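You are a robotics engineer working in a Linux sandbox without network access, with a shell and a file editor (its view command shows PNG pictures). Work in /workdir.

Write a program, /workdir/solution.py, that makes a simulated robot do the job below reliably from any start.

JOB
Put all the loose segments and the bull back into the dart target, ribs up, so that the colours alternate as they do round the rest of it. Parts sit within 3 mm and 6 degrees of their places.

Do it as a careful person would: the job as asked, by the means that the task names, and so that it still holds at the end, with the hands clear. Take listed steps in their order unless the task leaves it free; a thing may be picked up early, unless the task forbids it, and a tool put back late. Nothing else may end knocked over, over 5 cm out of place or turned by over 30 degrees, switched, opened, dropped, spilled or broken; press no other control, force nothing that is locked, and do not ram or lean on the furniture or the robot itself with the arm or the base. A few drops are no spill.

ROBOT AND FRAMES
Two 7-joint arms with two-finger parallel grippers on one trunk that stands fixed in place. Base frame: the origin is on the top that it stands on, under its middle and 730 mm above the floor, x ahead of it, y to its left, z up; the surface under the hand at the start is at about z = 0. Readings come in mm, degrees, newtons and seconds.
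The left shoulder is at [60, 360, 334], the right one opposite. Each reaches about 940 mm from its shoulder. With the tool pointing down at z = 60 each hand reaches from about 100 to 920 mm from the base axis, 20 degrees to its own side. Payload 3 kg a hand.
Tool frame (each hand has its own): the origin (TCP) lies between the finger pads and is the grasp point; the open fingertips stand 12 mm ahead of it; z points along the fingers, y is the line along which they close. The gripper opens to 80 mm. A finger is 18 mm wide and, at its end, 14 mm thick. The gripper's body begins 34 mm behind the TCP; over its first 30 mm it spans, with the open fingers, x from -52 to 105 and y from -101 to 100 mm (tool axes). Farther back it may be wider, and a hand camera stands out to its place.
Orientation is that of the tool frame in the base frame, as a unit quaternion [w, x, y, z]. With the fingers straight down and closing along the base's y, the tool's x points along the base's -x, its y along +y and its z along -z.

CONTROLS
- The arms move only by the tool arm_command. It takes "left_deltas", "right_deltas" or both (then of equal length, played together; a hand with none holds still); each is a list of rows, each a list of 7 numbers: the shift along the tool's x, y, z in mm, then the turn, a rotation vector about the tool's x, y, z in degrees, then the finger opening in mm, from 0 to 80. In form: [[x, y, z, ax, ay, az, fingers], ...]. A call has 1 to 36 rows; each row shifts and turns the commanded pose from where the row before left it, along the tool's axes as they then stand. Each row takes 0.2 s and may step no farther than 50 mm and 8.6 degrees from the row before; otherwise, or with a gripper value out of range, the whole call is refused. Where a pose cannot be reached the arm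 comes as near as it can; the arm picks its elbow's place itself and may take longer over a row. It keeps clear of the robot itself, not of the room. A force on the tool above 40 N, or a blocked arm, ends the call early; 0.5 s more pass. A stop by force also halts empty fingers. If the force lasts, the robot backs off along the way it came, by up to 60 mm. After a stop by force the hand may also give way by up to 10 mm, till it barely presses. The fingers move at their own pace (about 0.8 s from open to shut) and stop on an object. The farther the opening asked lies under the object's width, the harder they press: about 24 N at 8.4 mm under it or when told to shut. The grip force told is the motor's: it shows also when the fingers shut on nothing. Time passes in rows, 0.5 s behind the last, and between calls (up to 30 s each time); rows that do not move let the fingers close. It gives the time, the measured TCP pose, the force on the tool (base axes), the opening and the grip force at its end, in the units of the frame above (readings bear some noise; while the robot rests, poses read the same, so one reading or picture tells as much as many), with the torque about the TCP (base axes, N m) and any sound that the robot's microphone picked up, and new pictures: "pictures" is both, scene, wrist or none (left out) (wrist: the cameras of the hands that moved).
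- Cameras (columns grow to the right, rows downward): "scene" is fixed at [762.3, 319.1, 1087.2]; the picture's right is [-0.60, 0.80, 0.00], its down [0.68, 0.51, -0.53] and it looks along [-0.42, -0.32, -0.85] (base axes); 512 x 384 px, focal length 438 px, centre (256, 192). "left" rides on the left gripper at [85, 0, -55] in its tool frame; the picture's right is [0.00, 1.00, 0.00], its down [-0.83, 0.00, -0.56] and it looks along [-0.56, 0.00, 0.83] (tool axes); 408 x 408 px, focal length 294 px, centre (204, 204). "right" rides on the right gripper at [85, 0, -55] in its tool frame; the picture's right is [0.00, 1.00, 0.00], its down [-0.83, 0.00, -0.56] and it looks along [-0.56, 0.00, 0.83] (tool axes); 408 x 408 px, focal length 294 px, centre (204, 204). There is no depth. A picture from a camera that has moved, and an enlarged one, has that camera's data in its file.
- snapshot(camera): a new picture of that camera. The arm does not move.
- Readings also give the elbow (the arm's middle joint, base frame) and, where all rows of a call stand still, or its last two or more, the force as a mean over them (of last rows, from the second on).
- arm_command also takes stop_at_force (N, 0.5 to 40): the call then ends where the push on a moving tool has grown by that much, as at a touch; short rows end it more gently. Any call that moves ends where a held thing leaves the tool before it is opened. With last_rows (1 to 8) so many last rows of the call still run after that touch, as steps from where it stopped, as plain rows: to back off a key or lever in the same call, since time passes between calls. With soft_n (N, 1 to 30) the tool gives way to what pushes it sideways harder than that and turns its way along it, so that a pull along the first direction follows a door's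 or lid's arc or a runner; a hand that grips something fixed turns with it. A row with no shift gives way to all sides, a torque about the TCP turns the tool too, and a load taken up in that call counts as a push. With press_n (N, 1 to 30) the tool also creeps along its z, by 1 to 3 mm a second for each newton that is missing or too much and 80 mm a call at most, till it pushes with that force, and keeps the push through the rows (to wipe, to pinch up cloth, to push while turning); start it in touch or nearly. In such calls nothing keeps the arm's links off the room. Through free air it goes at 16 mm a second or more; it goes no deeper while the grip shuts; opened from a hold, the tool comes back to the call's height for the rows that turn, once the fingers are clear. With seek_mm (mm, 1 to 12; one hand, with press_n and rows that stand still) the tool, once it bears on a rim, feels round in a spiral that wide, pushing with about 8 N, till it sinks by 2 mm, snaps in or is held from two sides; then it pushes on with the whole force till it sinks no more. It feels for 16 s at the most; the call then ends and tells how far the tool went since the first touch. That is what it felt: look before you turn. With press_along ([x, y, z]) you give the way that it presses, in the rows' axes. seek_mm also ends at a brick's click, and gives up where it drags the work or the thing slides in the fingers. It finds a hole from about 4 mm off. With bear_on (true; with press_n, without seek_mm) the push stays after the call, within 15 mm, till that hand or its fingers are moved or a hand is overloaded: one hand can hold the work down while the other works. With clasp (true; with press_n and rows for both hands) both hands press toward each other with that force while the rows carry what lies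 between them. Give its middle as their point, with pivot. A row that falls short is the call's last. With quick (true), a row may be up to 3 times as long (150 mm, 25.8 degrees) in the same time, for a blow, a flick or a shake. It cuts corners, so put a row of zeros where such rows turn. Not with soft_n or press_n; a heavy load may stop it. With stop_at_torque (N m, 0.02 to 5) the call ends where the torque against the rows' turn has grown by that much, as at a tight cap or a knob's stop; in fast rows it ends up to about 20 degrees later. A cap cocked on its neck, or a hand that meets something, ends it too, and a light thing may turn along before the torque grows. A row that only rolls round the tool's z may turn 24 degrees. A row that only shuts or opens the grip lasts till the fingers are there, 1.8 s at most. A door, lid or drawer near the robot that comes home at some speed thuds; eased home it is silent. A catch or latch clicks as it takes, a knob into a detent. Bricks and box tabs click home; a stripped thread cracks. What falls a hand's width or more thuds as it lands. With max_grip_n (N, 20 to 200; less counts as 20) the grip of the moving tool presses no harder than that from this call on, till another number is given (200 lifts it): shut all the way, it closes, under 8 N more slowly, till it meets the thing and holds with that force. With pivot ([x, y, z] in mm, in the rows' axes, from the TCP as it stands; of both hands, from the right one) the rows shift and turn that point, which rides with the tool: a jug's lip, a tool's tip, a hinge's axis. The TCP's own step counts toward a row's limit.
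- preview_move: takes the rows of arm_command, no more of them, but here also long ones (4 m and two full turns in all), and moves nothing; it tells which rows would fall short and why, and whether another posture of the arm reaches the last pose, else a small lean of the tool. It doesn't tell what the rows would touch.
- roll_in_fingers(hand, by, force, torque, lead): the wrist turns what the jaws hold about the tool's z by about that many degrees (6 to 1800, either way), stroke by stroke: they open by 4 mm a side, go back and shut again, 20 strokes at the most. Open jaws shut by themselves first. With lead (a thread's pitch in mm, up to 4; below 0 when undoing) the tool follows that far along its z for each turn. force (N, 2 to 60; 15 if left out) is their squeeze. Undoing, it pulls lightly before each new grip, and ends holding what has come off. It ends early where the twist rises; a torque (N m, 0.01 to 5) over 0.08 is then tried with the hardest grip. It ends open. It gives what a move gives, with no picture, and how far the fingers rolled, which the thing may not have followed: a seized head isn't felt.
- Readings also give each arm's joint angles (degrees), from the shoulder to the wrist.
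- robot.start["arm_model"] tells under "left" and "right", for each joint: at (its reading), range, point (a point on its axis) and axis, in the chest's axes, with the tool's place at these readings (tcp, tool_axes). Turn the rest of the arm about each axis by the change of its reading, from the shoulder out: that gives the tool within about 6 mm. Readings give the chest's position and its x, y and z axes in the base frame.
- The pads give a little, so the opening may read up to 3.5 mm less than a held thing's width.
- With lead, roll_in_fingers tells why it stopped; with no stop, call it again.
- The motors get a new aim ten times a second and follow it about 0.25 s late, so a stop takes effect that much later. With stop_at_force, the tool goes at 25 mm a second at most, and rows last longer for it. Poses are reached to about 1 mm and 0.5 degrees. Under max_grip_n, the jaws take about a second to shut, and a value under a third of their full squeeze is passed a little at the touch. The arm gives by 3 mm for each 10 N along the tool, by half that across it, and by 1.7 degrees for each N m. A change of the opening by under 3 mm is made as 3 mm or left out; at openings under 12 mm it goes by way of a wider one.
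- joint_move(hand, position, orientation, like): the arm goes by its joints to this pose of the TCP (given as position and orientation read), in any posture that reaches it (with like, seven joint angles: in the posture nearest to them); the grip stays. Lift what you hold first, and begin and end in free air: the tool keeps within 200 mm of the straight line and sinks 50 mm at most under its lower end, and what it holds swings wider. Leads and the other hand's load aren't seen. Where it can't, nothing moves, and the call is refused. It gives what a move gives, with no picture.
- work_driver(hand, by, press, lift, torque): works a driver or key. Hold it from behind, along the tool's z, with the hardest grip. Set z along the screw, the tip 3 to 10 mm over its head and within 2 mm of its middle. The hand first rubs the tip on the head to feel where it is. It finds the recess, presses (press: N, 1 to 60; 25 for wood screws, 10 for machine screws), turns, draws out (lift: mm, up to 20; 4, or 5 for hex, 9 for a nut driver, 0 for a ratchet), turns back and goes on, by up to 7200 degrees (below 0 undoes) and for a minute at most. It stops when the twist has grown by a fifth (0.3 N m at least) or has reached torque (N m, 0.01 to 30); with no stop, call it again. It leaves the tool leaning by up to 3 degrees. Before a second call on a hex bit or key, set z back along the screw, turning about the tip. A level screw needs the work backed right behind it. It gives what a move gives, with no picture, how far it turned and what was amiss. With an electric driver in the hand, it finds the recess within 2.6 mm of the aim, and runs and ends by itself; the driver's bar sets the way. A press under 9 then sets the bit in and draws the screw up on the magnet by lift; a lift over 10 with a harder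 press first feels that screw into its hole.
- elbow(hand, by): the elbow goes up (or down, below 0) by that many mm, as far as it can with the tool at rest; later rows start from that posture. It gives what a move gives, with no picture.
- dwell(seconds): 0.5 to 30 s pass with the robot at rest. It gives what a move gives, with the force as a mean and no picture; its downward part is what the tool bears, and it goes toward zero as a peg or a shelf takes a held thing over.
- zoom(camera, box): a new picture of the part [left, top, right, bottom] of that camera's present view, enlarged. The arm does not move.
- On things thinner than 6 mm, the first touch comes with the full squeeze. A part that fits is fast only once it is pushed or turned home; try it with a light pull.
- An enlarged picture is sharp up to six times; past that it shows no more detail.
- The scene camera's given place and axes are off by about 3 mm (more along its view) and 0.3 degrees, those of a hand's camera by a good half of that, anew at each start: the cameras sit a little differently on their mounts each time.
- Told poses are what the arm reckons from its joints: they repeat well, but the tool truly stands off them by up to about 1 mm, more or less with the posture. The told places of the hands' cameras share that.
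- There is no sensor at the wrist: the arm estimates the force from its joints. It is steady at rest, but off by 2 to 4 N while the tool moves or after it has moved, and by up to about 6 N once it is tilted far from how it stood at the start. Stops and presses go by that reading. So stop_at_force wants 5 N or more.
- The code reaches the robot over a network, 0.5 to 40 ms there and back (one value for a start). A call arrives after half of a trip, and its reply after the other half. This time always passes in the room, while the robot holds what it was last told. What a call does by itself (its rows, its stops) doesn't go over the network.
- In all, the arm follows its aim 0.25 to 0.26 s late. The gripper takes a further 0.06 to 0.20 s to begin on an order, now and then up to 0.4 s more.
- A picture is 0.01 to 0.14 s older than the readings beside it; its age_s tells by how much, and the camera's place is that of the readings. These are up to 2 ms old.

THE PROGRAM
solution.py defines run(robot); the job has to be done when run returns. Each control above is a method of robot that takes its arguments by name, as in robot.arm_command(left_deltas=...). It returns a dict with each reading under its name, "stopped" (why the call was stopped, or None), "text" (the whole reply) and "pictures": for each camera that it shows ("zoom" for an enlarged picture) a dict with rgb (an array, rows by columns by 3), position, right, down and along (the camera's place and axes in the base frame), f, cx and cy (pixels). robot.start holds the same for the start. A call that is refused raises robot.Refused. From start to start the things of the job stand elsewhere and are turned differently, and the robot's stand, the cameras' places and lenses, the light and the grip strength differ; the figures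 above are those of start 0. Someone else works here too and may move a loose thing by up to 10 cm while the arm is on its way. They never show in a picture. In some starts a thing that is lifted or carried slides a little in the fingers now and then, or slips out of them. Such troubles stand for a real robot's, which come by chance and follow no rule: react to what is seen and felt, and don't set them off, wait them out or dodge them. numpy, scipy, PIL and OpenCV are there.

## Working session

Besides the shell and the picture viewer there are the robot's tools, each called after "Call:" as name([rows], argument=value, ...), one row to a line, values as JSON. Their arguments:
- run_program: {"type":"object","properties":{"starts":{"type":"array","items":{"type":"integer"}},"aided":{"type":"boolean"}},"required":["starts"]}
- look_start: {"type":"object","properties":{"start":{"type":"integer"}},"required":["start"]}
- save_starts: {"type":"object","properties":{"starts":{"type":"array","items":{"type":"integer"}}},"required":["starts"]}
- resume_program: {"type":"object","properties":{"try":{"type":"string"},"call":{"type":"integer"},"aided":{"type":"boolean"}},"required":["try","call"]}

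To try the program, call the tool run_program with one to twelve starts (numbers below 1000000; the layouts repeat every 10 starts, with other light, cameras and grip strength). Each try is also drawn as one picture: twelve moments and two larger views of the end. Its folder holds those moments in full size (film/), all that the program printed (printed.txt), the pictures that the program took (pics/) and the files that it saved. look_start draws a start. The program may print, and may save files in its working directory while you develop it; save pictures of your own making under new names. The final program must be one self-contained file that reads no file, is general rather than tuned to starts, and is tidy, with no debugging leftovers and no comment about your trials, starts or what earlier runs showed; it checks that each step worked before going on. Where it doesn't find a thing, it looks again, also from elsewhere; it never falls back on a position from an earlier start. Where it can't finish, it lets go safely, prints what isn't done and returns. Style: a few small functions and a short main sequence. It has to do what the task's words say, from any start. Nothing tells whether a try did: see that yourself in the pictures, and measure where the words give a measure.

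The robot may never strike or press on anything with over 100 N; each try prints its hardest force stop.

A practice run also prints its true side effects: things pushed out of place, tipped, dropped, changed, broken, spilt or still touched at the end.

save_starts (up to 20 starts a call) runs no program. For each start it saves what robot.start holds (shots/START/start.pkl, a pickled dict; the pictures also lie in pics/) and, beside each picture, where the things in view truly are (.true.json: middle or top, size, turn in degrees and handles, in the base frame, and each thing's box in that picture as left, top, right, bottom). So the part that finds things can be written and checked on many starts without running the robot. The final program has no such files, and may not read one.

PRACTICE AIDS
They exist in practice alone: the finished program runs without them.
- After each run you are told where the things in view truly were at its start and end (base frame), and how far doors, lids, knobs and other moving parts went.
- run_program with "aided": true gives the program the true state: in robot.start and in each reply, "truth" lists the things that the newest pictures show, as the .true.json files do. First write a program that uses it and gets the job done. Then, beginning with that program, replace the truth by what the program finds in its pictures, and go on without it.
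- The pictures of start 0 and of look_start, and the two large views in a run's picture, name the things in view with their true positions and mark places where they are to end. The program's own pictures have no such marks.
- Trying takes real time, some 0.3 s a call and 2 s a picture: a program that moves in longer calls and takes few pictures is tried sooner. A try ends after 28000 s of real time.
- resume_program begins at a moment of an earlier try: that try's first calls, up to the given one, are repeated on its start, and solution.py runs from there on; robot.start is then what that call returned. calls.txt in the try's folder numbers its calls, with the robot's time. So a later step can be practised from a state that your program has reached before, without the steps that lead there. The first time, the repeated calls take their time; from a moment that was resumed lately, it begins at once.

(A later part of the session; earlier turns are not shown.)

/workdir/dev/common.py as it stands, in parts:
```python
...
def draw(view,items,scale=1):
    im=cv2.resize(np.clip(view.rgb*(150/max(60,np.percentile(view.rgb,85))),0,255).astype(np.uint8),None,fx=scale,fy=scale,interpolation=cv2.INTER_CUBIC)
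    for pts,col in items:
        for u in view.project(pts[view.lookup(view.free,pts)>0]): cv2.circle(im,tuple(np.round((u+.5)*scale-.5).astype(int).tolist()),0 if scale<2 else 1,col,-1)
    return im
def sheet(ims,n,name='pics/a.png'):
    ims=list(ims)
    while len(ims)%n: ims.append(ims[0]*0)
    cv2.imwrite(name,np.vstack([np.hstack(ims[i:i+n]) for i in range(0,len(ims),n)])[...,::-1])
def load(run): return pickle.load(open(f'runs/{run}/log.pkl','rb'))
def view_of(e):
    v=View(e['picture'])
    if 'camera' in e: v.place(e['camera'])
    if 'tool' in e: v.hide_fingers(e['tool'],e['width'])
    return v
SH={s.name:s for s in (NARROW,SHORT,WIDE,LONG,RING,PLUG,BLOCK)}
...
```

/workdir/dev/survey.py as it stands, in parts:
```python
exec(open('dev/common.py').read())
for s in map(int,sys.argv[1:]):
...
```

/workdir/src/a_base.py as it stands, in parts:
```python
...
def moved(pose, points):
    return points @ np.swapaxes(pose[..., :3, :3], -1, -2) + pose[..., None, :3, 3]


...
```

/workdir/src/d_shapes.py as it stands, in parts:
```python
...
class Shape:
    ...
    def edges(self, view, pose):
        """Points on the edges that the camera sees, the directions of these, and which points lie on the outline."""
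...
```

```bash
cd /workdir; cat runs/018_start27/dev.txt; grep -E '!!|STOP|SOUND|wall|search' runs/018_start22/dev.txt
```

```text
 | B [-0.4 -0.3  1. ] 0.76board [ 349.7 -189.3    0.     0.     0.     8.9] 18
survey 10 views 18 parts 4 blocks []

[v10 t54 c39] black wide segment at 495, -428 r y90 l26>26 w24/36 c4.7 -> [ 200.1 -165.5]  refit [-0.6 -1.1  0.5] .88 .39 .35 .34 T0.4 w23.1 | P [-0.  -0.3 -0.8  0.1 -0.  -0.1] 0.94 | P [ 0.1  0.1  0.4  0.2  0.1 -0. ] 0.84 | B [ 0.5 -0.9  0.5] 0.89 T-0.2 T6.6
[v13 t80 c59] yellow wide segment at 291, -668 r y90 l26>26 w24/36 c2.7 -> [ 214.8 -120.4]  refit [-0.8  1.  -0.6] .96 .36 .32 .38 T0.1 w23.1 | P [-0.1 -0.3 -0.3  0.2  0.   0.1] 0.98 | P [ 0.1  0.3  0.6 -0.4  0.   0. ] 0.94 | B [ 0.6 -0.6  0.5] 0.89 T0.5 T6.3
[v16 t111 c82] yellow narrow segment at 454, 79 l y270 l0>0 w24/36 c0.3 -> [ 274.1 -201.2]  refit [0.8 1.4 0.2] .89 .13 .25 .05 T0.8 w23.1 | P [-0.3 -0.2 -1.3  0.5 -0.3 -0.2] 0.8 | P [ 0.  -0.5  0.2 -0.5  0.2 -0. ] 0.77 | B [-0.3 -0.  -0. ] 0.8 T13.2 SEEK [ 1.3 -1.  -0.7] T5.8
[v19 t153 c103] black narrow segment at 316, -570 r y90 l26>26 w24/36 c5.5 -> [ 274.1 -177.3]  refit [ 0.  -0.5  0. ] .95 .08 .21 .07 T0.8 w23.1 | P [-0.4 -0.5 -1.3 -0.9 -0.4  0. ] 0.85 | P [-0.   0.1  0.1 -0.1  0.2 -0. ] 0.79 | B [ 0.4 -1.   0.3] 0.86 T-0.3 T6.3
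[v22 t183 c125] yellow narrow segment at 371, 245 r y270 l-21>-21 w24/36 c2.7 -> [ 281.6 -154.5]  refit [1.3 3.7 0.9] .82 .03 .23 .06 T-0.2 w23.1 | P [-0.4  0.2  0.1  0.1  0.2  0.2] 0.89 | P [ 0.1 -0.5  0.1  0.2 -0.   0.1] 0.79 | B [ 0.7 -0.6  0.5] 0.67 T13.7 SEEK [-1.1 -0.5 -0.3] T6.0
[v25 t213 c146] black narrow segment at 55, 118 r y15 l-33>-33 w12/24 c9.8 -> [444.2  83.3] RELAY refit [-0.  -2.   0.2] .74 .10 .16 .07 T-0.2 w7.2 T3.0
[v26 t239 c159] black narrow segment at 444, 83 l y90 l0>0 w24/36 c0.0 -> [ 281.5 -224. ]  refit [ 3.   1.4 14.7] .85 .07 .30 .08 T0.5 w23.1 | P [-0.5 -0.  -0.8 -0.1 -0.1  0.1] 0.7 | P [ 0.  -0.1 -0.3 -0.9  0.3 -0.1] 0.61 | B [ 0.2 -0.9  0.2] 0.77 T0.5 T5.8
[v29 t273 c180] red long ring segment at 472, 157 l y270 l0>0 w8/20 c0.0 -> [ 164.  -159.7]  refit [ 0.3  0.2 -0.1] .88 .08 .45 .06 T0.6 w7.2 | P [-0.1 -0.1 -1.3 -0.   0.2  0.1] 0.71 | P [ 0.1 -0.6  0.2  0.2  0.  -0.3] 0.66 | B [-0.1 -0.1  0.1] 0.78 T0.7 T5.8
[v32 t302 c199] green long ring segment at 384, -460 r y90 l26>26 w8/20 c3.9 -> [ 182.3 -103.8]  refit [-0.8 -0.3  0.4] .87 .12 .42 .11 T-0.1 w7.2 | P [-0.1 -0.2 -0.3 -0.1 -0.   0.1] 0.83 | P [ 0.1  0.2  0.3  0.  -0.1 -0.5] 0.86 | B [ 0.6 -0.5  0.2] 0.8 T0.2 T6.2
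[v35 t331 c222] green long ring segment at 251, 54 l y180 l-21>-21 w20/32 c2.5 -> [ 164.  -218.5]  refit [ 0.5 -1.5 -0.1] .69 .18 .40 .29 T0.3 w19.1 | P [-0.3  0.1 -0.2  0.2 -0.1  0.1] 0.87 | P [ 0.4 -0.1 -0.5  0.   0.2  0.3] 0.8 | B [ 0.5 -1.3 -0.2] 0.84 T13.9 SEEK [-0.6 -0.  -0. ] T5.7
[v38 t370 c245] green bull ring at 203, -487 r y120 l50>50 w42/54 c8.0 -> [437.9  77.9] RELAY refit [-0.3 -0.4  1. ] .96 T0.6 w40.4 T3.9
[v39 t414 c264] green bull ring at 438, 78 l y270 l0>0 w42/54 c0.0 -> [ 349.7 -189.3]  refit [-0.1  1.  -6.3] .82 T0.6 w40.7 | P [-0.1 -0.  -0.9 -1.   0.2  0. ] 0.69 | P [ 0.1 -0.3  0.1 -0.1 -0.1 -0. ] 0.7 | B [-0.1 -0.3 -0.1] 0.8 T0.2 T5.8
[v42 t447 c286] green short ring segment at 540, -551 r y90 l26>26 w8/20 c2.7 -> [ 247.3 -137. ]  refit [-0.1 -0.2  0.1] .86 .18 .46 .17 T0.5 w7.2 | P [-0.  -0.2 -0.3 -0.1 -0.1  0.2] 0.8 | P [ 0.1  0.1 -0.1  0.  -0.1 -0.3] 0.78 | B [ 0.6 -0.8  0.5] 0.8 T12.6 SEEK [ 0.2 -0.2 -0.3] T6.3
[v45 t488 c310] green short ring segment at 247, 167 l y90 l26>26 w8/20 c3.7 -> [ 236.1 -207.2]  refit [ 1.1 -0.9  1.2] .84 .37 .48 .21 T0.8 w7.2 | P [ 0.2  0.4 -0.3 -0.1 -0.1 -0.3] 0.88 | P [-0.   0.1  0.  -0.1  0.   0. ] 0.73 | B [-0.3 -0.9  0.7] 0.76 T11.3 SEEK [-0.3  0.2 -1.5] T5.8
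[v48 t538 c335] red short ring segment at 95, 44 r y270 l-33>-33 w16/28 c7.8 -> [437.1  77.3] RELAY refit [-2.6  1.   1. ] .74 .44 .55 .49 T-0.3 w14.7 T2.7
[v49 t582 c352] red short ring segment at 437, 77 l y270 l0>0 w8/20 c0.0 -> [ 236.1 -171.2]  refit [0.2 0.3 2.7] .83 .28 .51 .36 T0.7 w7.2 | P [-0.2 -0.9 -0.9  0.2  0.1  1.1] 0.72 | P [-0.  -0.5 -0.2 -0.3  0.2  0.7] 0.68 | B [-0.1 -0.2 -0. ] 0.65 T0.5 T6.0
[v52 t615 c374] red bull plug at 470, 215 l y135 l0>0 w16/28 c0.0 -> [ 349.7 -189.3]  refit [ 1.4 -0.3  0.6] .89 T0.2 w15.0 | P [-0.6  0.2 -0.1 -0.3  0.1  0. ] 0.68 | P [-0.6  0.2 -0.3 -0.3 -0.1 -0. ] 0.62 | B [ 0.1 -0.4  0.2] 0.71 T13.3 SEEK [-2.1  0.8  0.2] T5.8
[v55 t646 c394] black wide segment at 180, -671 r y270 l13>13 w52/64 c6.7 -> [437.   76.9] RELAY refit [ 0.5 -0.3  0.4] .98 .23 .28 .32 T0.5 w51.7 T3.5
[v56 t688 c413] black wide segment at 437, 77 l y180 l0>0 w8/20 c0.4 -> [ 214.6 -258. ]  refit [ 0.6 -1.3 -0. ] .79 .33 .29 .29 T0.3 w7.2 | P [ 0.4  0.1 -0.3 -0.  -0.3  0.2] 0.91 | P [-0.2 -0.2 -0.2  0.  -0.4 -0.3] 0.7 | B [ 0.2 -0.5 -0.2] 0.78 T13.4 SEEK [-0.5 -0.7 -0.2] T5.8
[v59 t725 c436] yellow wide segment at 59, 221 r y345 l-33>-33 w11/23 c10.1 -> [436.4  75.8] RELAY refit [1.5 0.9 0.1] .93 .29 .29 .45 T0.1 w7.2 T3.7
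[v60 t766 c456] yellow wide segment at 436, 76 l y180 l0>0 w8/20 c0.0 -> [ 200.  -212.9]  refit [ -1.1   2.2 -14.4] .93 .39 .39 .33 T0.2 w7.2 | P [-0.2 -0.  -0.2  0.  -0.3 -0.4] 0.92 | P [-0.5  0.1  0.1  0.   0.1  0.2] 0.87 | B [-0.  -0.8 -0.1] 0.82 T0.2 T5.6
[v63 t800 c478] red long ring segment at 183, -582 r y90 l39>39 w15/27 c12.2 -> [433.8  77. ] RELAY refit [-0.4 -0.1 -0.1] .94 .08 .39 .09 T-0.2 w14.6 T2.8
[v64 t836 c496] red long ring segment at 434, 77 l y180 l-21>-21 w20/32 c4.0 -> [ 182.1 -274.5]  refit [ 0.3  0.5 -0.4] .68 .14 .41 .16 T0.9 w19.1 | P [ 0.4 -0.1 -0.7 -0.3 -0.   0.5] 0.78 | P [-0.   0.  -0.2 -0.1  0.   0.5] 0.83 | B [ 0.8 -0.6 -0.2] 0.77 T13.6 SEEK [-0.8 -0.7 -0.5] T5.3
[v67 t876 c521] red short ring segment at 129, -485 r y180 l50>50 w35/47 c12.7 -> [434.1  76.2] RELAY refit [ 0.5 -0.3 -0.7] .68 .21 .40 .17 T0.3 w33.9 T3.3
[v68 t914 c539] red short ring segment at 434, 76 l y270 l0>0 w8/20 c2.0 -> [ 247.2 -241.4]  refit [-1.   1.1  0.1] .83 .24 .54 .22 T-0.2 w7.2 | P [-0.2  0.4 -0.6 -0.1  0.2 -0.1] 0.64 | P [-0.  -0.2 -0.1  0.1  0.1  0.2] 0.66 | B [-0.3  0.2 -0.1] 0.65 T-0.1 T5.7
wall 388 cpu 86 robot 964
wall 328 cpu 57 robot 833
```

View /workdir/runs/018_start27/film.png

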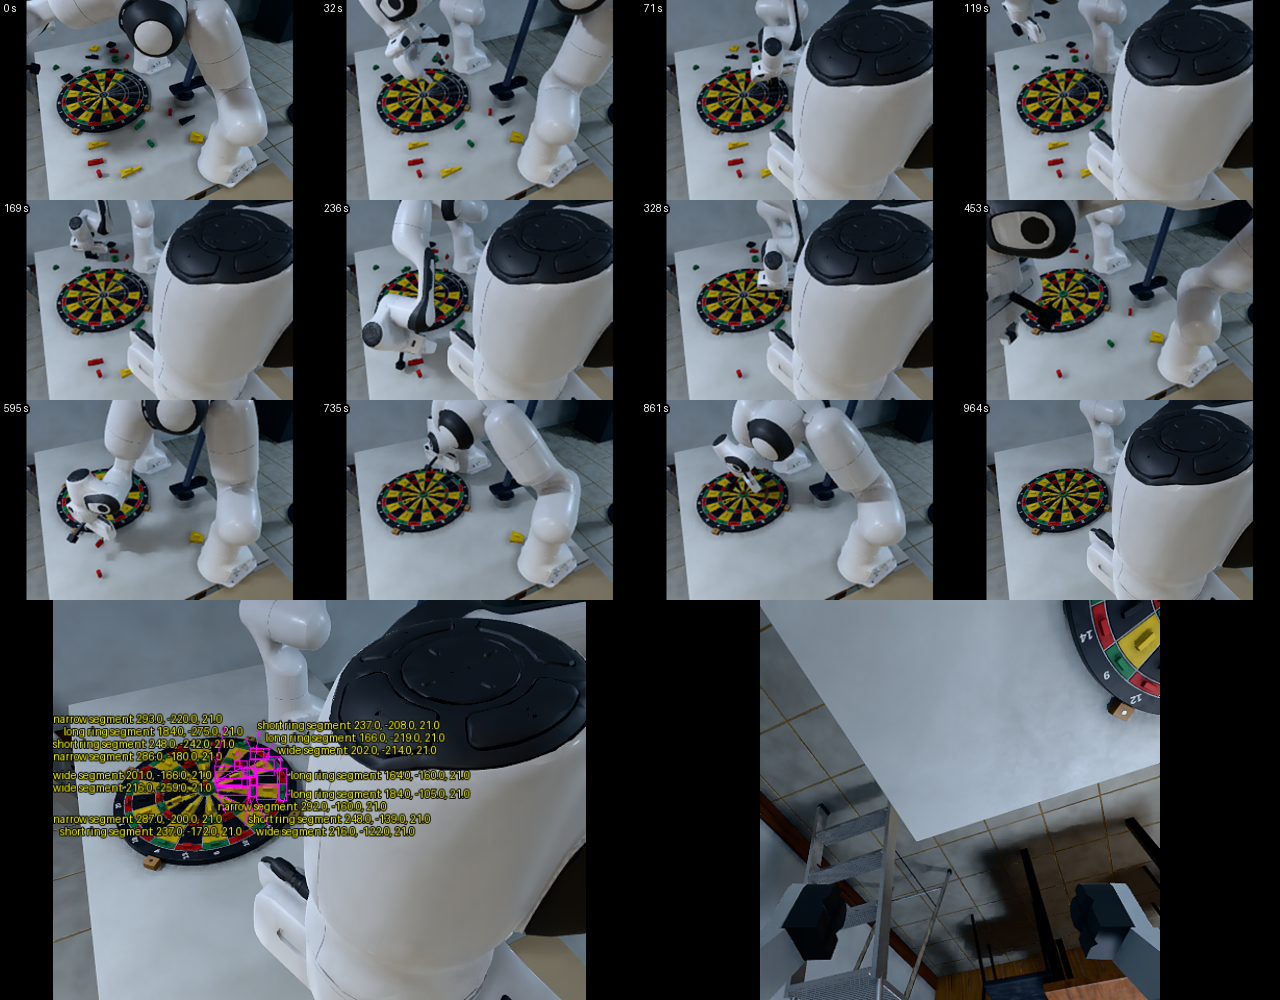

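Call:
run_program(starts=[20,21,23,24,25,28,29])

```text
start 20: the program crashed; ended at 175 s after 125 calls; force stops 0; side effects: none; picture: runs/019_start20/film.png
truly, at the start (base frame, mm): narrow segment middle [393.0, 292.0, 13.0], turned -33.0 degrees; short ring segment middle [527.0, -621.0, 13.0], turned 63.0 degrees; wide segment middle [138.0, 152.0, 13.0], turned 94.0 degrees; long ring segment middle [309.0, 91.0, 13.0], turned 7.0 degrees; narrow segment middle [373.0, -590.0, 13.0], turned 116.0 degrees; short ring segment middle [145.0, -476.0, 13.0], turned 172.0 degrees; wide segment middle [515.0, -447.0, 13.0], turned -132.0 degrees; long ring segment middle [239.0, -439.0, 13.0], turned -22.0 degrees; narrow segment middle [531.0, 67.0, 13.0], turned 116.0 degrees; short ring segment middle [433.0, 195.0, 13.0], turned -78.0 degrees; wide segment middle [320.0, -684.0, 13.0], turned -115.0 degrees; long ring segment middle [404.0, -503.0, 13.0], turned 34.0 degrees; narrow segment middle [232.0, 299.0, 13.0], turned -44.0 degrees; short ring segment middle [240.0, 117.0, 13.0], turned 70.0 degrees; wide segment middle [190.0, -670.0, 13.0], turned -159.0 degrees; long ring segment middle [516.0, 135.0, 13.0], turned -174.0 degrees
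truly, at the end (base frame, mm): narrow segment middle [393.0, 292.0, 13.0], turned -33.0 degrees; short ring segment middle [527.0, -621.0, 13.0], turned 63.0 degrees; long ring segment middle [309.0, 91.0, 13.0], turned 7.0 degrees; narrow segment middle [373.0, -590.0, 13.0], turned 116.0 degrees; short ring segment middle [145.0, -476.0, 13.0], turned 172.0 degrees; wide segment middle [251.0, -167.0, 21.0], turned 81.0 degrees; long ring segment middle [239.0, -439.0, 13.0], turned -22.0 degrees; narrow segment middle [607.0, 40.0, 13.0], turned 116.0 degrees; short ring segment middle [433.0, 195.0, 13.0], turned -78.0 degrees; wide segment middle [266.0, -122.0, 21.0], turned 63.0 degrees; long ring segment middle [404.0, -503.0, 13.0], turned 34.0 degrees; narrow segment middle [232.0, 299.0, 13.0], turned -44.0 degrees; short ring segment middle [240.0, 117.0, 13.0], turned 70.0 degrees; wide segment middle [190.0, -670.0, 13.0], turned -159.0 degrees; long ring segment middle [516.0, 135.0, 13.0], turned -174.0 degrees; bull ring middle [569.0, -536.0, 13.0], turned 28.0 degrees
Traceback (most recent call last):
  File "solution.py", line 1343, in run
    try: _run(robot)
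         ~~~~^^^^^^^
  File "solution.py", line 1256, in run
    job.fill_cells()
    ~~~~~~~~~~~~~~^^
  File "solution.py", line 1236, in fill_cells
    if self.approach(move):
       ~~~~~~~~~~~~~^^^^^^
  File "solution.py", line 1279, in g
    r = f(self, *a, **k)
  File "solution.py", line 1135, in approach
    self.search(part)
    ~~~~~~~~~~~^^^^^^
  File "solution.py", line 1279, in g
    r = f(self, *a, **k)
  File "solution.py", line 1092, in search
    if self.inspect(part, lead):
       ~~~~~~~~~~~~^^^^^^^^^^^^
  File "solution.py", line 1279, in g
    r = f(self, *a, **k)
  File "solution.py", line 1072, in inspect
    pose, score = locate(views, images, part.shape, point) if len(views) > 1 else (None, 0)
                  ~~~~~~^^^^^^^^^^^^^^^^^^^^^^^^^^^^^^^^^^
  File "solution.py", line 1310, in locate
    r = _locate(views, images, shape, point); _state["locate"] = dict(views=[v.n for v in views], pose=r[0], score=r[1]); say(f"\n   locate {len(views)} views {r[1]:.2f}", end=''); return r
  File "solution.py", line 815, in locate
    scores = support(views, blurred(0.4 + spread / 3), shape, trials @ shift(*-shape.middle), 200 if spread > 2 else 500)
  File "solution.py", line 797, in support
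    total += (view.lookup(image, points) * np.maximum(toward @ shape.normals[chosen].T, 0)).sum(1)
              ~~~~~~~~~~~^^^^^^^^^^^^^^^
  File "solution.py", line 591, in lookup
    return cv2.remap(mask, pixels, None, cv2.INTER_NEAREST).reshape(points.shape[:-1])
           ~~~~~~~~~^^^^^^^^^^^^^^^^^^^^^^^^^^^^^^^^^^^^^^^
cv2.error: OpenCV(4.12.0) /io/opencv/modules/imgproc/src/imgwarp.cpp:1713: error: (-215:Assertion failed) dst.cols < SHRT_MAX && dst.rows < SHRT_MAX && src.cols < SHRT_MAX && src.rows < SHRT_MAX in function 'remap'

start 21: the program crashed; ended at 267 s after 170 calls; force stops 0; side effects: none; picture: runs/019_start21/film.png
truly, at the start (base frame, mm): narrow segment middle [339.0, 291.0, 13.0], turned -95.0 degrees; short ring segment middle [496.0, -575.0, 13.0], turned -92.0 degrees; wide segment middle [22.0, 111.0, 13.0], turned -169.0 degrees; long ring segment middle [288.0, 126.0, 13.0], turned -20.0 degrees; narrow segment middle [278.0, -505.0, 13.0], turned 83.0 degrees; short ring segment middle [257.0, -449.0, 13.0], turned 178.0 degrees; wide segment middle [433.0, -430.0, 13.0], turned -103.0 degrees; long ring segment middle [94.0, -483.0, 13.0], turned -32.0 degrees; narrow segment middle [375.0, 144.0, 13.0], turned -85.0 degrees; short ring segment middle [202.0, 250.0, 13.0], turned -101.0 degrees; wide segment middle [317.0, -578.0, 13.0], turned -70.0 degrees; long ring segment middle [329.0, -434.0, 13.0], turned -54.0 degrees; narrow segment middle [57.0, 197.0, 13.0], turned -69.0 degrees; short ring segment middle [172.0, 184.0, 13.0], turned 46.0 degrees; wide segment middle [113.0, -563.0, 13.0], turned 76.0 degrees; long ring segment middle [465.0, 200.0, 13.0], turned -38.0 degrees
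truly, at the end (base frame, mm): short ring segment middle [496.0, -575.0, 13.0], turned -92.0 degrees; wide segment middle [22.0, 111.0, 13.0], turned -169.0 degrees; long ring segment middle [288.0, 126.0, 13.0], turned -20.0 degrees; narrow segment middle [347.0, 244.0, 13.0], turned 151.0 degrees; short ring segment middle [257.0, -449.0, 13.0], turned 178.0 degrees; long ring segment middle [94.0, -483.0, 13.0], turned -32.0 degrees; narrow segment middle [286.0, -150.0, 21.0], turned 99.0 degrees; short ring segment middle [202.0, 250.0, 13.0], turned -101.0 degrees; long ring segment middle [329.0, -434.0, 13.0], turned -54.0 degrees; narrow segment middle [57.0, 197.0, 13.0], turned -69.0 degrees; short ring segment middle [172.0, 184.0, 13.0], turned 46.0 degrees; wide segment middle [113.0, -563.0, 13.0], turned 76.0 degrees; long ring segment middle [465.0, 200.0, 13.0], turned -38.0 degrees; bull ring middle [207.0, -703.0, 13.0], turned -92.0 degrees; bull plug middle [251.0, 259.0, 18.0], turned -145.0 degrees
Traceback (most recent call last):
  File "solution.py", line 1343, in run
    try: _run(robot)
         ~~~~^^^^^^^
  File "solution.py", line 1256, in run
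    job.fill_cells()
    ~~~~~~~~~~~~~~^^
  File "solution.py", line 1236, in fill_cells
    if self.approach(move):
       ~~~~~~~~~~~~~^^^^^^
  File "solution.py", line 1279, in g
    r = f(self, *a, **k)
  File "solution.py", line 1135, in approach
    self.search(part)
    ~~~~~~~~~~~^^^^^^
  File "solution.py", line 1279, in g
    r = f(self, *a, **k)
  File "solution.py", line 1092, in search
    if self.inspect(part, lead):
       ~~~~~~~~~~~~^^^^^^^^^^^^
  File "solution.py", line 1279, in g
    r = f(self, *a, **k)
  File "solution.py", line 1072, in inspect
    pose, score = locate(views, images, part.shape, point) if len(views) > 1 else (None, 0)
                  ~~~~~~^^^^^^^^^^^^^^^^^^^^^^^^^^^^^^^^^^
  File "solution.py", line 1310, in locate
    r = _locate(views, images, shape, point); _state["locate"] = dict(views=[v.n for v in views], pose=r[0], score=r[1]); say(f"\n   locate {len(views)} views {r[1]:.2f}", end=''); return r
  File "solution.py", line 815, in locate
    scores = support(views, blurred(0.4 + spread / 3), shape, trials @ shift(*-shape.middle), 200 if spread > 2 else 500)
  File "solution.py", line 797, in support
    total += (view.lookup(image, points) * np.maximum(toward @ shape.normals[chosen].T, 0)).sum(1)
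              ~~~~~~~~~~~^^^^^^^^^^^^^^^
  File "solution.py", line 591, in lookup
    return cv2.remap(mask, pixels, None, cv2.INTER_NEAREST).reshape(points.shape[:-1])
           ~~~~~~~~~^^^^^^^^^^^^^^^^^^^^^^^^^^^^^^^^^^^^^^^
cv2.error: OpenCV(4.12.0) /io/opencv/modules/imgproc/src/imgwarp.cpp:1713: error: (-215:Assertion failed) dst.cols < SHRT_MAX && dst.rows < SHRT_MAX && src.cols < SHRT_MAX && src.rows < SHRT_MAX in function 'remap'

start 23: the program ran to its end; ended at 850 s after 524 calls; force stops 0; side effects: none; picture: runs/019_start23/film.png
truly, at the start (base frame, mm): narrow segment middle [192.0, 189.0, 13.0], turned -82.0 degrees; short ring segment middle [452.0, -508.0, 13.0], turned -172.0 degrees; wide segment middle [74.0, 155.0, 13.0], turned -177.0 degrees; long ring segment middle [290.0, 141.0, 13.0], turned -4.0 degrees; narrow segment middle [296.0, -516.0, 13.0], turned -165.0 degrees; short ring segment middle [201.0, -413.0, 13.0], turned -90.0 degrees; wide segment middle [400.0, -446.0, 13.0], turned -78.0 degrees; long ring segment middle [204.0, -514.0, 13.0], turned -9.0 degrees; narrow segment middle [398.0, 131.0, 13.0], turned -81.0 degrees; short ring segment middle [284.0, 219.0, 13.0], turned -109.0 degrees; wide segment middle [283.0, -624.0, 13.0], turned 38.0 degrees; long ring segment middle [274.0, -394.0, 13.0], turned 46.0 degrees; narrow segment middle [261.0, 316.0, 13.0], turned -55.0 degrees; wide segment middle [193.0, -628.0, 13.0], turned 58.0 degrees; long ring segment middle [348.0, 208.0, 13.0], turned 14.0 degrees; bull ring middle [553.0, -535.0, 13.0], turned -112.0 degrees
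truly, at the end (base frame, mm): narrow segment middle [293.0, -111.0, 21.0], turned 63.0 degrees; short ring segment middle [248.0, -87.0, 21.0], turned 63.0 degrees; wide segment middle [201.0, -164.0, 21.0], turned 99.0 degrees; long ring segment middle [165.0, -170.0, 21.0], turned 99.0 degrees; narrow segment middle [286.0, -130.0, 21.0], turned 81.0 degrees; short ring segment middle [248.0, -192.0, 21.0], turned 117.0 degrees; wide segment middle [201.0, -117.0, 21.0], turned 81.0 degrees; long ring segment middle [184.0, -225.0, 21.0], turned 117.0 degrees; narrow segment middle [286.0, -151.0, 21.0], turned 99.0 degrees; short ring segment middle [237.0, -158.0, 21.0], turned 99.0 degrees; wide segment middle [216.0, -72.0, 21.0], turned 63.0 degrees; long ring segment middle [183.0, -55.0, 21.0], turned 63.0 degrees; narrow segment middle [293.0, -169.0, 21.0], turned 117.0 degrees; short ring segment middle [237.0, -122.0, 21.0], turned 81.0 degrees; wide segment middle [216.0, -209.0, 21.0], turned 117.0 degrees; long ring segment middle [165.0, -111.0, 21.0], turned 81.0 degrees

start 24: the program ran to its end; ended at 873 s after 538 calls; force stops 0; side effects: none; picture: runs/019_start24/film.png
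truly, at the start (base frame, mm): narrow segment middle [415.0, 265.0, 13.0], turned -103.0 degrees; short ring segment middle [544.0, -658.0, 13.0], turned -40.0 degrees; wide segment middle [116.0, 31.0, 13.0], turned -45.0 degrees; long ring segment middle [338.0, 85.0, 13.0], turned -11.0 degrees; narrow segment middle [369.0, -549.0, 13.0], turned 60.0 degrees; short ring segment middle [310.0, -438.0, 13.0], turned -176.0 degrees; wide segment middle [467.0, -544.0, 13.0], turned -119.0 degrees; long ring segment middle [276.0, -570.0, 13.0], turned -18.0 degrees; narrow segment middle [434.0, 73.0, 13.0], turned -99.0 degrees; short ring segment middle [261.0, 134.0, 13.0], turned 103.0 degrees; wide segment middle [323.0, -657.0, 13.0], turned -92.0 degrees; long ring segment middle [200.0, -415.0, 13.0], turned -9.0 degrees; narrow segment middle [104.0, 218.0, 13.0], turned -90.0 degrees; short ring segment middle [189.0, -12.0, 13.0], turned 40.0 degrees; wide segment middle [82.0, -546.0, 13.0], turned -55.0 degrees; long ring segment middle [486.0, 166.0, 13.0], turned 36.0 degrees
truly, at the end (base frame, mm): narrow segment middle [342.0, -161.0, 21.0], turned 63.0 degrees; short ring segment middle [298.0, -138.0, 21.0], turned 63.0 degrees; wide segment middle [251.0, -213.0, 21.0], turned 99.0 degrees; long ring segment middle [234.0, -105.0, 21.0], turned 63.0 degrees; narrow segment middle [336.0, -180.0, 21.0], turned 81.0 degrees; short ring segment middle [287.0, -172.0, 21.0], turned 81.0 degrees; wide segment middle [251.0, -167.0, 21.0], turned 81.0 degrees; long ring segment middle [234.0, -275.0, 21.0], turned 117.0 degrees; narrow segment middle [336.0, -200.0, 21.0], turned 99.0 degrees; short ring segment middle [287.0, -208.0, 21.0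], turned 99.0 degrees; wide segment middle [266.0, -122.0, 21.0], turned 63.0 degrees; long ring segment middle [216.0, -219.0, 21.0], turned 99.0 degrees; narrow segment middle [343.0, -219.0, 21.0], turned 117.0 degrees; short ring segment middle [298.0, -242.0, 21.0], turned 117.0 degrees; wide segment middle [266.0, -258.0, 21.0], turned 117.0 degrees; long ring segment middle [214.0, -161.0, 21.0], turned 81.0 degrees

start 25: the program crashed; ended at 171 s after 113 calls; force stops 0; side effects: none; picture: runs/019_start25/film.png
truly, at the start (base frame, mm): narrow segment middle [267.0, 609.0, 13.0], turned -85.0 degrees; short ring segment middle [462.0, -187.0, 13.0], turned 22.0 degrees; wide segment middle [162.0, 512.0, 13.0], turned 148.0 degrees; long ring segment middle [185.0, 388.0, 13.0], turned -5.0 degrees; narrow segment middle [340.0, -216.0, 13.0], turned -110.0 degrees; wide segment middle [480.0, -79.0, 13.0], turned -26.0 degrees; long ring segment middle [210.0, -166.0, 13.0], turned 1.0 degrees; narrow segment middle [466.0, 478.0, 13.0], turned 178.0 degrees; short ring segment middle [282.0, 475.0, 13.0], turned -83.0 degrees; wide segment middle [180.0, -297.0, 13.0], turned -83.0 degrees; long ring segment middle [297.0, -92.0, 13.0], turned 18.0 degrees; narrow segment middle [107.0, 627.0, 13.0], turned -55.0 degrees; short ring segment middle [256.0, 404.0, 13.0], turned 105.0 degrees; wide segment middle [-22.0, -215.0, 13.0], turned -58.0 degrees; long ring segment middle [413.0, 541.0, 13.0], turned 98.0 degrees; bull ring middle [255.0, -254.0, 13.0], turned 105.0 degrees
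truly, at the end (base frame, mm): narrow segment middle [267.0, 609.0, 13.0], turned -85.0 degrees; short ring segment middle [462.0, -187.0, 13.0], turned 22.0 degrees; wide segment middle [162.0, 512.0, 13.0], turned 148.0 degrees; long ring segment middle [185.0, 388.0, 13.0], turned -5.0 degrees; narrow segment middle [340.0, -216.0, 13.0], turned -110.0 degrees; short ring segment middle [120.0, 10.0, 13.0], turned -67.0 degrees; wide segment middle [202.0, 184.0, 21.0], turned 81.0 degrees; long ring segment middle [210.0, -166.0, 13.0], turned 1.0 degrees; narrow segment middle [286.0, 150.0, 21.0], turned 99.0 degrees; short ring segment middle [282.0, 475.0, 13.0], turned -83.0 degrees; wide segment middle [180.0, -297.0, 13.0], turned -83.0 degrees; long ring segment middle [297.0, -92.0, 13.0], turned 18.0 degrees; narrow segment middle [107.0, 627.0, 13.0], turned -55.0 degrees; short ring segment middle [256.0, 404.0, 13.0], turned 105.0 degrees; wide segment middle [-22.0, -215.0, 13.0], turned -58.0 degrees; long ring segment middle [413.0, 541.0, 13.0], turned 98.0 degrees
sn't seen in the fingers
Traceback (most recent call last):
  File "solution.py", line 1241, in fill_cells
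    self.insert(move)
    ~~~~~~~~~~~^^^^^^
  File "solution.py", line 1169, in insert
    held = self.in_hand(arm, arm.view(), shape, inv(move.grasp.hold))
  File "solution.py", line 1164, in in_hand
    raise Trouble("the part isn't seen in the fingers")
<run_path>.Trouble: the part isn't seen in the fingers

During handling of the above exception, another exception occurred:

Traceback (most recent call last):
  File "solution.py", line 1343, in run
    try: _run(robot)
         ~~~~^^^^^^^
  File "solution.py", line 1256, in run
    job.fill_cells()
    ~~~~~~~~~~~~~~^^
  File "solution.py", line 1246, in fill_cells
    self.recover(move)
    ~~~~~~~~~~~~^^^^^^
  File "solution.py", line 1227, in recover
    self.search(part)
    ~~~~~~~~~~~^^^^^^
  File "solution.py", line 1279, in g
    r = f(self, *a, **k)
  File "solution.py", line 1092, in search
    if self.inspect(part, lead):
       ~~~~~~~~~~~~^^^^^^^^^^^^
  File "solution.py", line 1279, in g
    r = f(self, *a, **k)
  File "solution.py", line 1072, in inspect
    pose, score = locate(views, images, part.shape, point) if len(views) > 1 else (None, 0)
                  ~~~~~~^^^^^^^^^^^^^^^^^^^^^^^^^^^^^^^^^^
  File "solution.py", line 1310, in locate
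    r = _locate(views, images, shape, point); _state["locate"] = dict(views=[v.n for v in views], pose=r[0], score=r[1]); say(f"\n   locate {len(views)} views {r[1]:.2f}", end=''); return r
  File "solution.py", line 815, in locate
    scores = support(views, blurred(0.4 + spread / 3), shape, trials @ shift(*-shape.middle), 200 if spread > 2 else 500)
  File "solution.py", line 797, in support
    total += (view.lookup(image, points) * np.maximum(toward @ shape.normals[chosen].T, 0)).sum(1)
              ~~~~~~~~~~~^^^^^^^^^^^^^^^
  File "solution.py", line 591, in lookup
    return cv2.remap(mask, pixels, None, cv2.INTER_NEAREST).reshape(points.shape[:-1])
           ~~~~~~~~~^^^^^^^^^^^^^^^^^^^^^^^^^^^^^^^^^^^^^^^
cv2.error: OpenCV(4.12.0) /io/opencv/modules/imgproc/src/imgwarp.cpp:1713: error: (-215:Assertion failed) dst.cols < SHRT_MAX && dst.rows < SHRT_MAX && src.cols < SHRT_MAX && src.rows < SHRT_MAX in function 'remap'

start 28: the program crashed; ended at 216 s after 136 calls; force stops 0; side effects: none; picture: runs/019_start28/film.png
truly, at the start (base frame, mm): narrow segment middle [246.0, 267.0, 13.0], turned -92.0 degrees; short ring segment middle [434.0, -577.0, 13.0], turned -100.0 degrees; wide segment middle [98.0, 238.0, 13.0], turned -66.0 degrees; long ring segment middle [287.0, 207.0, 13.0], turned -23.0 degrees; narrow segment middle [308.0, -424.0, 13.0], turned 81.0 degrees; short ring segment middle [178.0, -285.0, 13.0], turned -35.0 degrees; wide segment middle [466.0, -383.0, 13.0], turned 47.0 degrees; long ring segment middle [145.0, -445.0, 13.0], turned -8.0 degrees; narrow segment middle [413.0, 203.0, 13.0], turned -144.0 degrees; short ring segment middle [414.0, 286.0, 13.0], turned -82.0 degrees; wide segment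 middle [366.0, -545.0, 13.0], turned 9.0 degrees; long ring segment middle [238.0, -353.0, 13.0], turned 40.0 degrees; narrow segment middle [275.0, 405.0, 13.0], turned -105.0 degrees; short ring segment middle [99.0, 56.0, 13.0], turned 79.0 degrees; wide segment middle [185.0, -542.0, 13.0], turned 140.0 degrees; long ring segment middle [499.0, 266.0, 13.0], turned -28.0 degrees
truly, at the end (base frame, mm): narrow segment middle [246.0, 267.0, 13.0], turned -92.0 degrees; short ring segment middle [434.0, -577.0, 13.0], turned -100.0 degrees; wide segment middle [98.0, 238.0, 13.0], turned -66.0 degrees; long ring segment middle [287.0, 207.0, 13.0], turned -23.0 degrees; narrow segment middle [308.0, -424.0, 13.0], turned 81.0 degrees; short ring segment middle [178.0, -285.0, 13.0], turned -35.0 degrees; wide segment middle [251.0, -66.0, 21.0], turned 81.0 degrees; long ring segment middle [145.0, -445.0, 13.0], turned -8.0 degrees; narrow segment middle [501.0, 224.0, 13.0], turned -147.0 degrees; short ring segment middle [414.0, 286.0, 13.0], turned -82.0 degrees; wide segment middle [265.0, -22.0, 21.0], turned 63.0 degrees; long ring segment middle [238.0, -353.0, 13.0], turned 40.0 degrees; narrow segment middle [275.0, 405.0, 13.0], turned -105.0 degrees; wide segment middle [265.0, -159.0, 21.0], turned 117.0 degrees; long ring segment middle [499.0, 266.0, 13.0], turned -28.0 degrees; bull ring middle [482.0, -472.0, 13.0], turned -9.0 degrees
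Traceback (most recent call last):
  File "solution.py", line 1343, in run
    try: _run(robot)
         ~~~~^^^^^^^
  File "solution.py", line 1256, in run
    job.fill_cells()
    ~~~~~~~~~~~~~~^^
  File "solution.py", line 1236, in fill_cells
    if self.approach(move):
       ~~~~~~~~~~~~~^^^^^^
  File "solution.py", line 1279, in g
    r = f(self, *a, **k)
  File "solution.py", line 1135, in approach
    self.search(part)
    ~~~~~~~~~~~^^^^^^
  File "solution.py", line 1279, in g
    r = f(self, *a, **k)
  File "solution.py", line 1092, in search
    if self.inspect(part, lead):
       ~~~~~~~~~~~~^^^^^^^^^^^^
  File "solution.py", line 1279, in g
    r = f(self, *a, **k)
  File "solution.py", line 1072, in inspect
    pose, score = locate(views, images, part.shape, point) if len(views) > 1 else (None, 0)
                  ~~~~~~^^^^^^^^^^^^^^^^^^^^^^^^^^^^^^^^^^
  File "solution.py", line 1310, in locate
    r = _locate(views, images, shape, point); _state["locate"] = dict(views=[v.n for v in views], pose=r[0], score=r[1]); say(f"\n   locate {len(views)} views {r[1]:.2f}", end=''); return r
  File "solution.py", line 815, in locate
    scores = support(views, blurred(0.4 + spread / 3), shape, trials @ shift(*-shape.middle), 200 if spread > 2 else 500)
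  File "solution.py", line 797, in support
    total += (view.lookup(image, points) * np.maximum(toward @ shape.normals[chosen].T, 0)).sum(1)
              ~~~~~~~~~~~^^^^^^^^^^^^^^^
  File "solution.py", line 591, in lookup
    return cv2.remap(mask, pixels, None, cv2.INTER_NEAREST).reshape(points.shape[:-1])
           ~~~~~~~~~^^^^^^^^^^^^^^^^^^^^^^^^^^^^^^^^^^^^^^^
cv2.error: OpenCV(4.12.0) /io/opencv/modules/imgproc/src/imgwarp.cpp:1713: error: (-215:Assertion failed) dst.cols < SHRT_MAX && dst.rows < SHRT_MAX && src.cols < SHRT_MAX && src.rows < SHRT_MAX in function 'remap'

start 29: the program crashed; ended at 339 s after 223 calls; force stops 0; side effects: none; picture: runs/019_start29/film.png
truly, at the start (base frame, mm): narrow segment middle [236.0, 143.0, 13.0], turned -77.0 degrees; short ring segment middle [634.0, -577.0, 13.0], turned -17.0 degrees; wide segment middle [145.0, 17.0, 13.0], turned 44.0 degrees; long ring segment middle [389.0, 93.0, 13.0], turned 20.0 degrees; narrow segment middle [379.0, -533.0, 13.0], turned 86.0 degrees; short ring segment middle [245.0, -474.0, 13.0], turned -78.0 degrees; wide segment middle [519.0, -445.0, 13.0], turned -166.0 degrees; long ring segment middle [206.0, -575.0, 13.0], turned 46.0 degrees; narrow segment middle [540.0, 45.0, 13.0], turned -33.0 degrees; short ring segment middle [332.0, 181.0, 13.0], turned -87.0 degrees; wide segment middle [287.0, -622.0, 13.0], turned -74.0 degrees; long ring segment middle [365.0, -458.0, 13.0], turned 19.0 degrees; narrow segment middle [231.0, 297.0, 13.0], turned 51.0 degrees; short ring segment middle [283.0, 52.0, 13.0], turned 87.0 degrees; wide segment middle [53.0, -600.0, 13.0], turned 130.0 degrees; long ring segment middle [454.0, 185.0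, 13.0], turned -20.0 degrees
truly, at the end (base frame, mm): narrow segment middle [336.0, -201.0, 21.0], turned 99.0 degrees; short ring segment middle [634.0, -577.0, 13.0], turned -17.0 degrees; wide segment middle [251.0, -213.0, 21.0], turned 99.0 degrees; long ring segment middle [389.0, 93.0, 13.0], turned 20.0 degrees; narrow segment middle [336.0, -179.0, 21.0], turned 81.0 degrees; short ring segment middle [245.0, -474.0, 13.0], turned -78.0 degrees; wide segment middle [251.0, -166.0, 21.0], turned 81.0 degrees; long ring segment middle [206.0, -575.0, 13.0], turned 46.0 degrees; narrow segment middle [342.0, -161.0, 21.0], turned 63.0 degrees; short ring segment middle [332.0, 181.0, 13.0], turned -87.0 degrees; wide segment middle [265.0, -122.0, 21.0], turned 63.0 degrees; long ring segment middle [365.0, -458.0, 13.0], turned 19.0 degrees; narrow segment middle [247.0, 150.0, 13.0], turned 120.0 degrees; short ring segment middle [283.0, 52.0, 13.0], turned 87.0 degrees; wide segment middle [53.0, -600.0, 13.0], turned 130.0 degrees; long ring segment middle [454.0, 185.0, 13.0], turned -20.0 degrees
black narrow segment at 237, 143: the fingers don't get down to the part
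Traceback (most recent call last):
  File "solution.py", line 1237, in fill_cells
    self.pick(move)
    ~~~~~~~~~^^^^^^
  File "solution.py", line 1279, in g
    r = f(self, *a, **k)
  File "solution.py", line 1147, in pick
    raise Trouble("the fingers don't get down to the part")
<run_path>.Trouble: the fingers don't get down to the part

During handling of the above exception, another exception occurred:

Traceback (most recent call last):
  File "solution.py", line 1343, in run
    try: _run(robot)
         ~~~~^^^^^^^
  File "solution.py", line 1256, in run
    job.fill_cells()
    ~~~~~~~~~~~~~~^^
  File "solution.py", line 1246, in fill_cells
    self.recover(move)
    ~~~~~~~~~~~~^^^^^^
  File "solution.py", line 1227, in recover
    self.search(part)
    ~~~~~~~~~~~^^^^^^
  File "solution.py", line 1279, in g
    r = f(self, *a, **k)
  File "solution.py", line 1092, in search
    if self.inspect(part, lead):
       ~~~~~~~~~~~~^^^^^^^^^^^^
  File "solution.py", line 1279, in g
    r = f(self, *a, **k)
  File "solution.py", line 1072, in inspect
    pose, score = locate(views, images, part.shape, point) if len(views) > 1 else (None, 0)
                  ~~~~~~^^^^^^^^^^^^^^^^^^^^^^^^^^^^^^^^^^
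  File "solution.py", line 1310, in locate
    r = _locate(views, images, shape, point); _state["locate"] = dict(views=[v.n for v in views], pose=r[0], score=r[1]); say(f"\n   locate {len(views)} views {r[1]:.2f}", end=''); return r
  File "solution.py", line 815, in locate
    scores = support(views, blurred(0.4 + spread / 3), shape, trials @ shift(*-shape.middle), 200 if spread > 2 else 500)
  File "solution.py", line 797, in support
    total += (view.lookup(image, points) * np.maximum(toward @ shape.normals[chosen].T, 0)).sum(1)
              ~~~~~~~~~~~^^^^^^^^^^^^^^^
  File "solution.py", line 591, in lookup
    return cv2.remap(mask, pixels, None, cv2.INTER_NEAREST).reshape(points.shape[:-1])
           ~~~~~~~~~^^^^^^^^^^^^^^^^^^^^^^^^^^^^^^^^^^^^^^^
cv2.error: OpenCV(4.12.0) /io/opencv/modules/imgproc/src/imgwarp.cpp:1713: error: (-215:Assertion failed) dst.cols < SHRT_MAX && dst.rows < SHRT_MAX && src.cols < SHRT_MAX && src.rows < SHRT_MAX in function 'remap'
```

```bash
cd /workdir && for s in 20 21 25 28 29; do echo == $s; tail -n 4 runs/019_start$s/dev.txt | cut -c1-330; done; grep -E '!!|STOP|SOUND|wall|search' runs/019_start2[34]/dev.txt
```

```text
== 20
[v16 t120 c84] yellow wide segment at 136, 152 r y0 l26>26 w8/20 c4.9 -> [ 249.  -214.3]  refit [-0.4 -0.1 -0.2] .87 .34 .33 .38 T-0.2 w7.2 | P [-0.1  0.2 -0.9  0.2 -0.2 -0.1] 0.93 | P [ 0.7 -0.1  0.9  0.1 -0.9  0. ] 0.87 | B [1.5 0.6 1. ] 0.72 T-0.1 T6.0
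[v19 t147 c103] yellow narrow segment at 520, 62 l y270 l0>0 w24/36 c0.0 -> [ 330.4 -155.8]  refit [ 0.  0. -0.] .31 .12 .19 .08
  search yellow narrow segment at 520, 62 c 109 v 20 | B [1.3 0.2 3.4] 0.57 | B [1.1 0.3 1.4] 0.75 | B [ 4.1 -0.7  2.4] 0.51 | B [1.9 1.  1.8] 0.41 | B [ 1.  -0.   1.3] 0.91 | B [ 1.9 -2.1  1.6] 0.91
wall 76 cpu 15 robot 175
== 21
[v22 t203 c128] black narrow segment at 266, -503 r y0 l39>39 w21/33 c7.9 -> [375.  142.7] RELAY refit [ 0.2  0.4 -0.7] .81 .09 .19 .19 T-0.9 w19.6 T2.0
[v23 t235 c143] black narrow segment at 375, 143 l y270 l0>0 w24/36 c0.7 -> [ 280.1 -176.3]  refit [-0.  0. -0.] .04 .04 .03 .08
  search black narrow segment at 375, 143 c 152 v 24 | B [0.8 1.5 2.1] 0.68 | B [0. 0. 0.] 0.0 | B [0. 0. 0.] 0.0 | B [1.9 0.8 3.3] 0.45 | B [0. 0. 0.] 0.0 | B [0. 0. 0.] 0.0
wall 115 cpu 23 robot 267
== 25
!! black narrow segment at 350, -221: the part isn't seen in the fingers
 T3.7
  search black narrow segment at 351, -221 c 92 v 18 | B [ 1.8 -1.2  1.2] 0.81 | B [0. 0. 0.] 0.0 | B [0. 0. 0.] 0.0 | B [0. 0. 0.] 0.0 | B [0. 0. 0.] 0.0 | B [ 1.5 -1.2  0.8] 0.49
wall 87 cpu 25 robot 171
== 28
[v17 t154 c94] black wide segment at 366, -545 r y0 l26>26 w8/20 c3.0 -> [ 265.6 -159.9]  refit [0.2 0.  0.5] .92 .31 .28 .31 T0.8 w6.9 | P [-0.3  0.1 -1.5  0.   0.6 -0.2] 0.87 | P [ 0.1 -0.2 -0.  -0.1 -0.1  0.2] 0.89 | B [-0.4  0.9  0.5] 0.82 T0.3 T6.0
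[v20 t177 c113] yellow narrow segment at 418, 192 r y90 l0>0 w24/36 c0.2 -> [332.3 -56.3]  refit [-0. -0. -0.] .02 .01 .04 .02
  search yellow narrow segment at 418, 192 c 117 v 21 | B [-0.7  0.   1.8] 0.84 | B [-1.  -0.1  0.2] 0.97 | B [0.1 0.3 1.4] 0.88 | B [-0.9  0.1  2.8] 0.56 | B [0. 0. 0.] 0.0 | B [0. 0. 0.] 0.0
wall 95 cpu 19 robot 216
== 29
!! black narrow segment at 237, 143: the fingers don't get down to the part

  search black narrow segment at 237, 143 c 207 v 31 | B [ 0.  -1.5  0.9] 0.82 | B [0. 0. 0.] 0.0 | B [0. 0. 0.] 0.0 | B [ 0.6 -1.3  0.9] 0.64 | B [ 0.3 -1.8  0.5] 0.85 | B [0. 0. 0.] 0.0
wall 139 cpu 23 robot 340
runs/019_start23/dev.txt:wall 343 cpu 67 robot 850
runs/019_start24/dev.txt:wall 354 cpu 64 robot 873
```

```bash
cd /workdir && tail -n 7 runs/019_start25/dev.txt | head -3 | cut -c1-330; tail -n 9 runs/019_start29/dev.txt | head -5| cut -c1-330; cat > dev/t.py <<'EOF'
exec(open('dev/common.py').read())
ims=[]
for run,idx in (('019_start25',(16,17)),('019_start29',(29,30))):
    L=load(run)
    for i in idx:
        e=L[i]; v=view_of(e); items=[]
        if 'refit' in e: sh=SH[e['refit'][0]]; p=e['refit'][3]; items.append((moved(p,sh.edges(v,p)[0]),(255,0,255)))
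        for n,p0,p,f in e['fits']:
            if n: items.append((moved(p,SH[n].edges(v,p)[0]),(0,255,255)))
        ims.append(draw(v,items,2))
sheet(ims,2)
EOF
python dev/t.py
```

```text
[v10 t48 c36] black wide segment at 480, -79 r y90 l0>0 w24/36 c0.0 -> [198.  183.8]  refit [-0.4  0.5 -0.1] .83 .27 .28 .37 T0.2 w23.1 | P [ 0.1 -1.  -1.   0.1 -0.2 -0.3] 0.88 | P [-0.2 -0.  -0.1 -0.2  0.1  0.1] 0.56 | B [ 2.5 -1.2  0.6] 0.7 T13.0 SEEK [0.2 2.8 0.3] T6.3
[v13 t81 c56] yellow narrow segment at 464, 465 l y270 l26>26 w24/36 c2.7 -> [272.  148.1]  refit [-1.2  1.8  0.2] .94 .06 .28 .05 T0.7 w23.1 | P [-0.3 -0.2 -1.3  0.2 -0.4 -0.2] 0.83 | P [-0.  -0.6  0.3 -0.3  0.2 -0.1] 0.89 | B [2.  0.6 0.3] 0.83 T0.5 T5.9
[v16 t122 c78] black narrow segment at 351, -220 l y90 l-21>-21 w24/36 c2.2 -> [279.4 125.4]  refit [-0.3 -1.4 -1.2] .85 .06 .26 .11 T1.0 w23.1 | P [-0.5  0.6  0.4  0.1  0.3 -0.9] 0.19
[v20 t165 c110] yellow narrow segment at 547, 54 l y270 l0>0 w24/36 c0.0 -> [ 331.6 -153.1]  refit [-0.4  1.9 -0. ] .81 .08 .24 .09 T-0.1 w23.4 | P [-0.4 -0.3 -0.5  0.3  0.3  0.9] 0.76 | P [ 0.3 -0.7  0.3  0.6  0.3  0.1] 0.77 | B [ 0.6 -1.6  1. ] 0.78 T12.7 SEEK [-1.4 -1.3 -1.4] T6.3
[v23 t195 c128] black narrow segment at 368, -532 r y90 l13>13 w24/36 c4.3 -> [ 324.3 -175.9]  refit [ 0.5 -0.4  0.2] .83 .12 .23 .13 T-0.1 w23.4 | P [-0.5 -1.2 -0.8 -1.  -0.2  0.2] 0.76 | P [-0.1 -0.2 -0.3 -0.3  0.3  0. ] 0.77 | B [-0.4 -1.4  0.2] 0.81 T0.4 T5.4
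[v26 t229 c152] yellow narrow segment at 247, 146 l y90 l26>26 w24/36 c3.1 -> [ 324.3 -199.8]  refit [ 0.1 -0.5  0.3] .92 .05 .46 .04 T0.3 w23.1 | P [-0.3 -0.1 -0.7 -0.3 -0.1  0.1] 0.85 | P [-0.1  0.6  0.7  0.3  0.4 -0. ] 0.82 | B [ 0.3 -2.5  1.2] 0.83 T12.4 SEEK [-0.3  0.4 -1.5] T6.4
[v29 t268 c178] black narrow segment at 222, 304 r y180 l0>0 w20/32 c7.3 -> [236.2 142.9] RELAY refit [1.3 0.1 0.7] .82 .10 .25 .09 T0.1 w19.5 T3.8
[v30 t306 c196] black narrow segment at 236, 143 l y270 l26>26 w24/36 c2.8 -> [ 331.7 -222.6]  refit [-0.7 -0.  -0.2] .92 .04 .40 .04 T30.4
```

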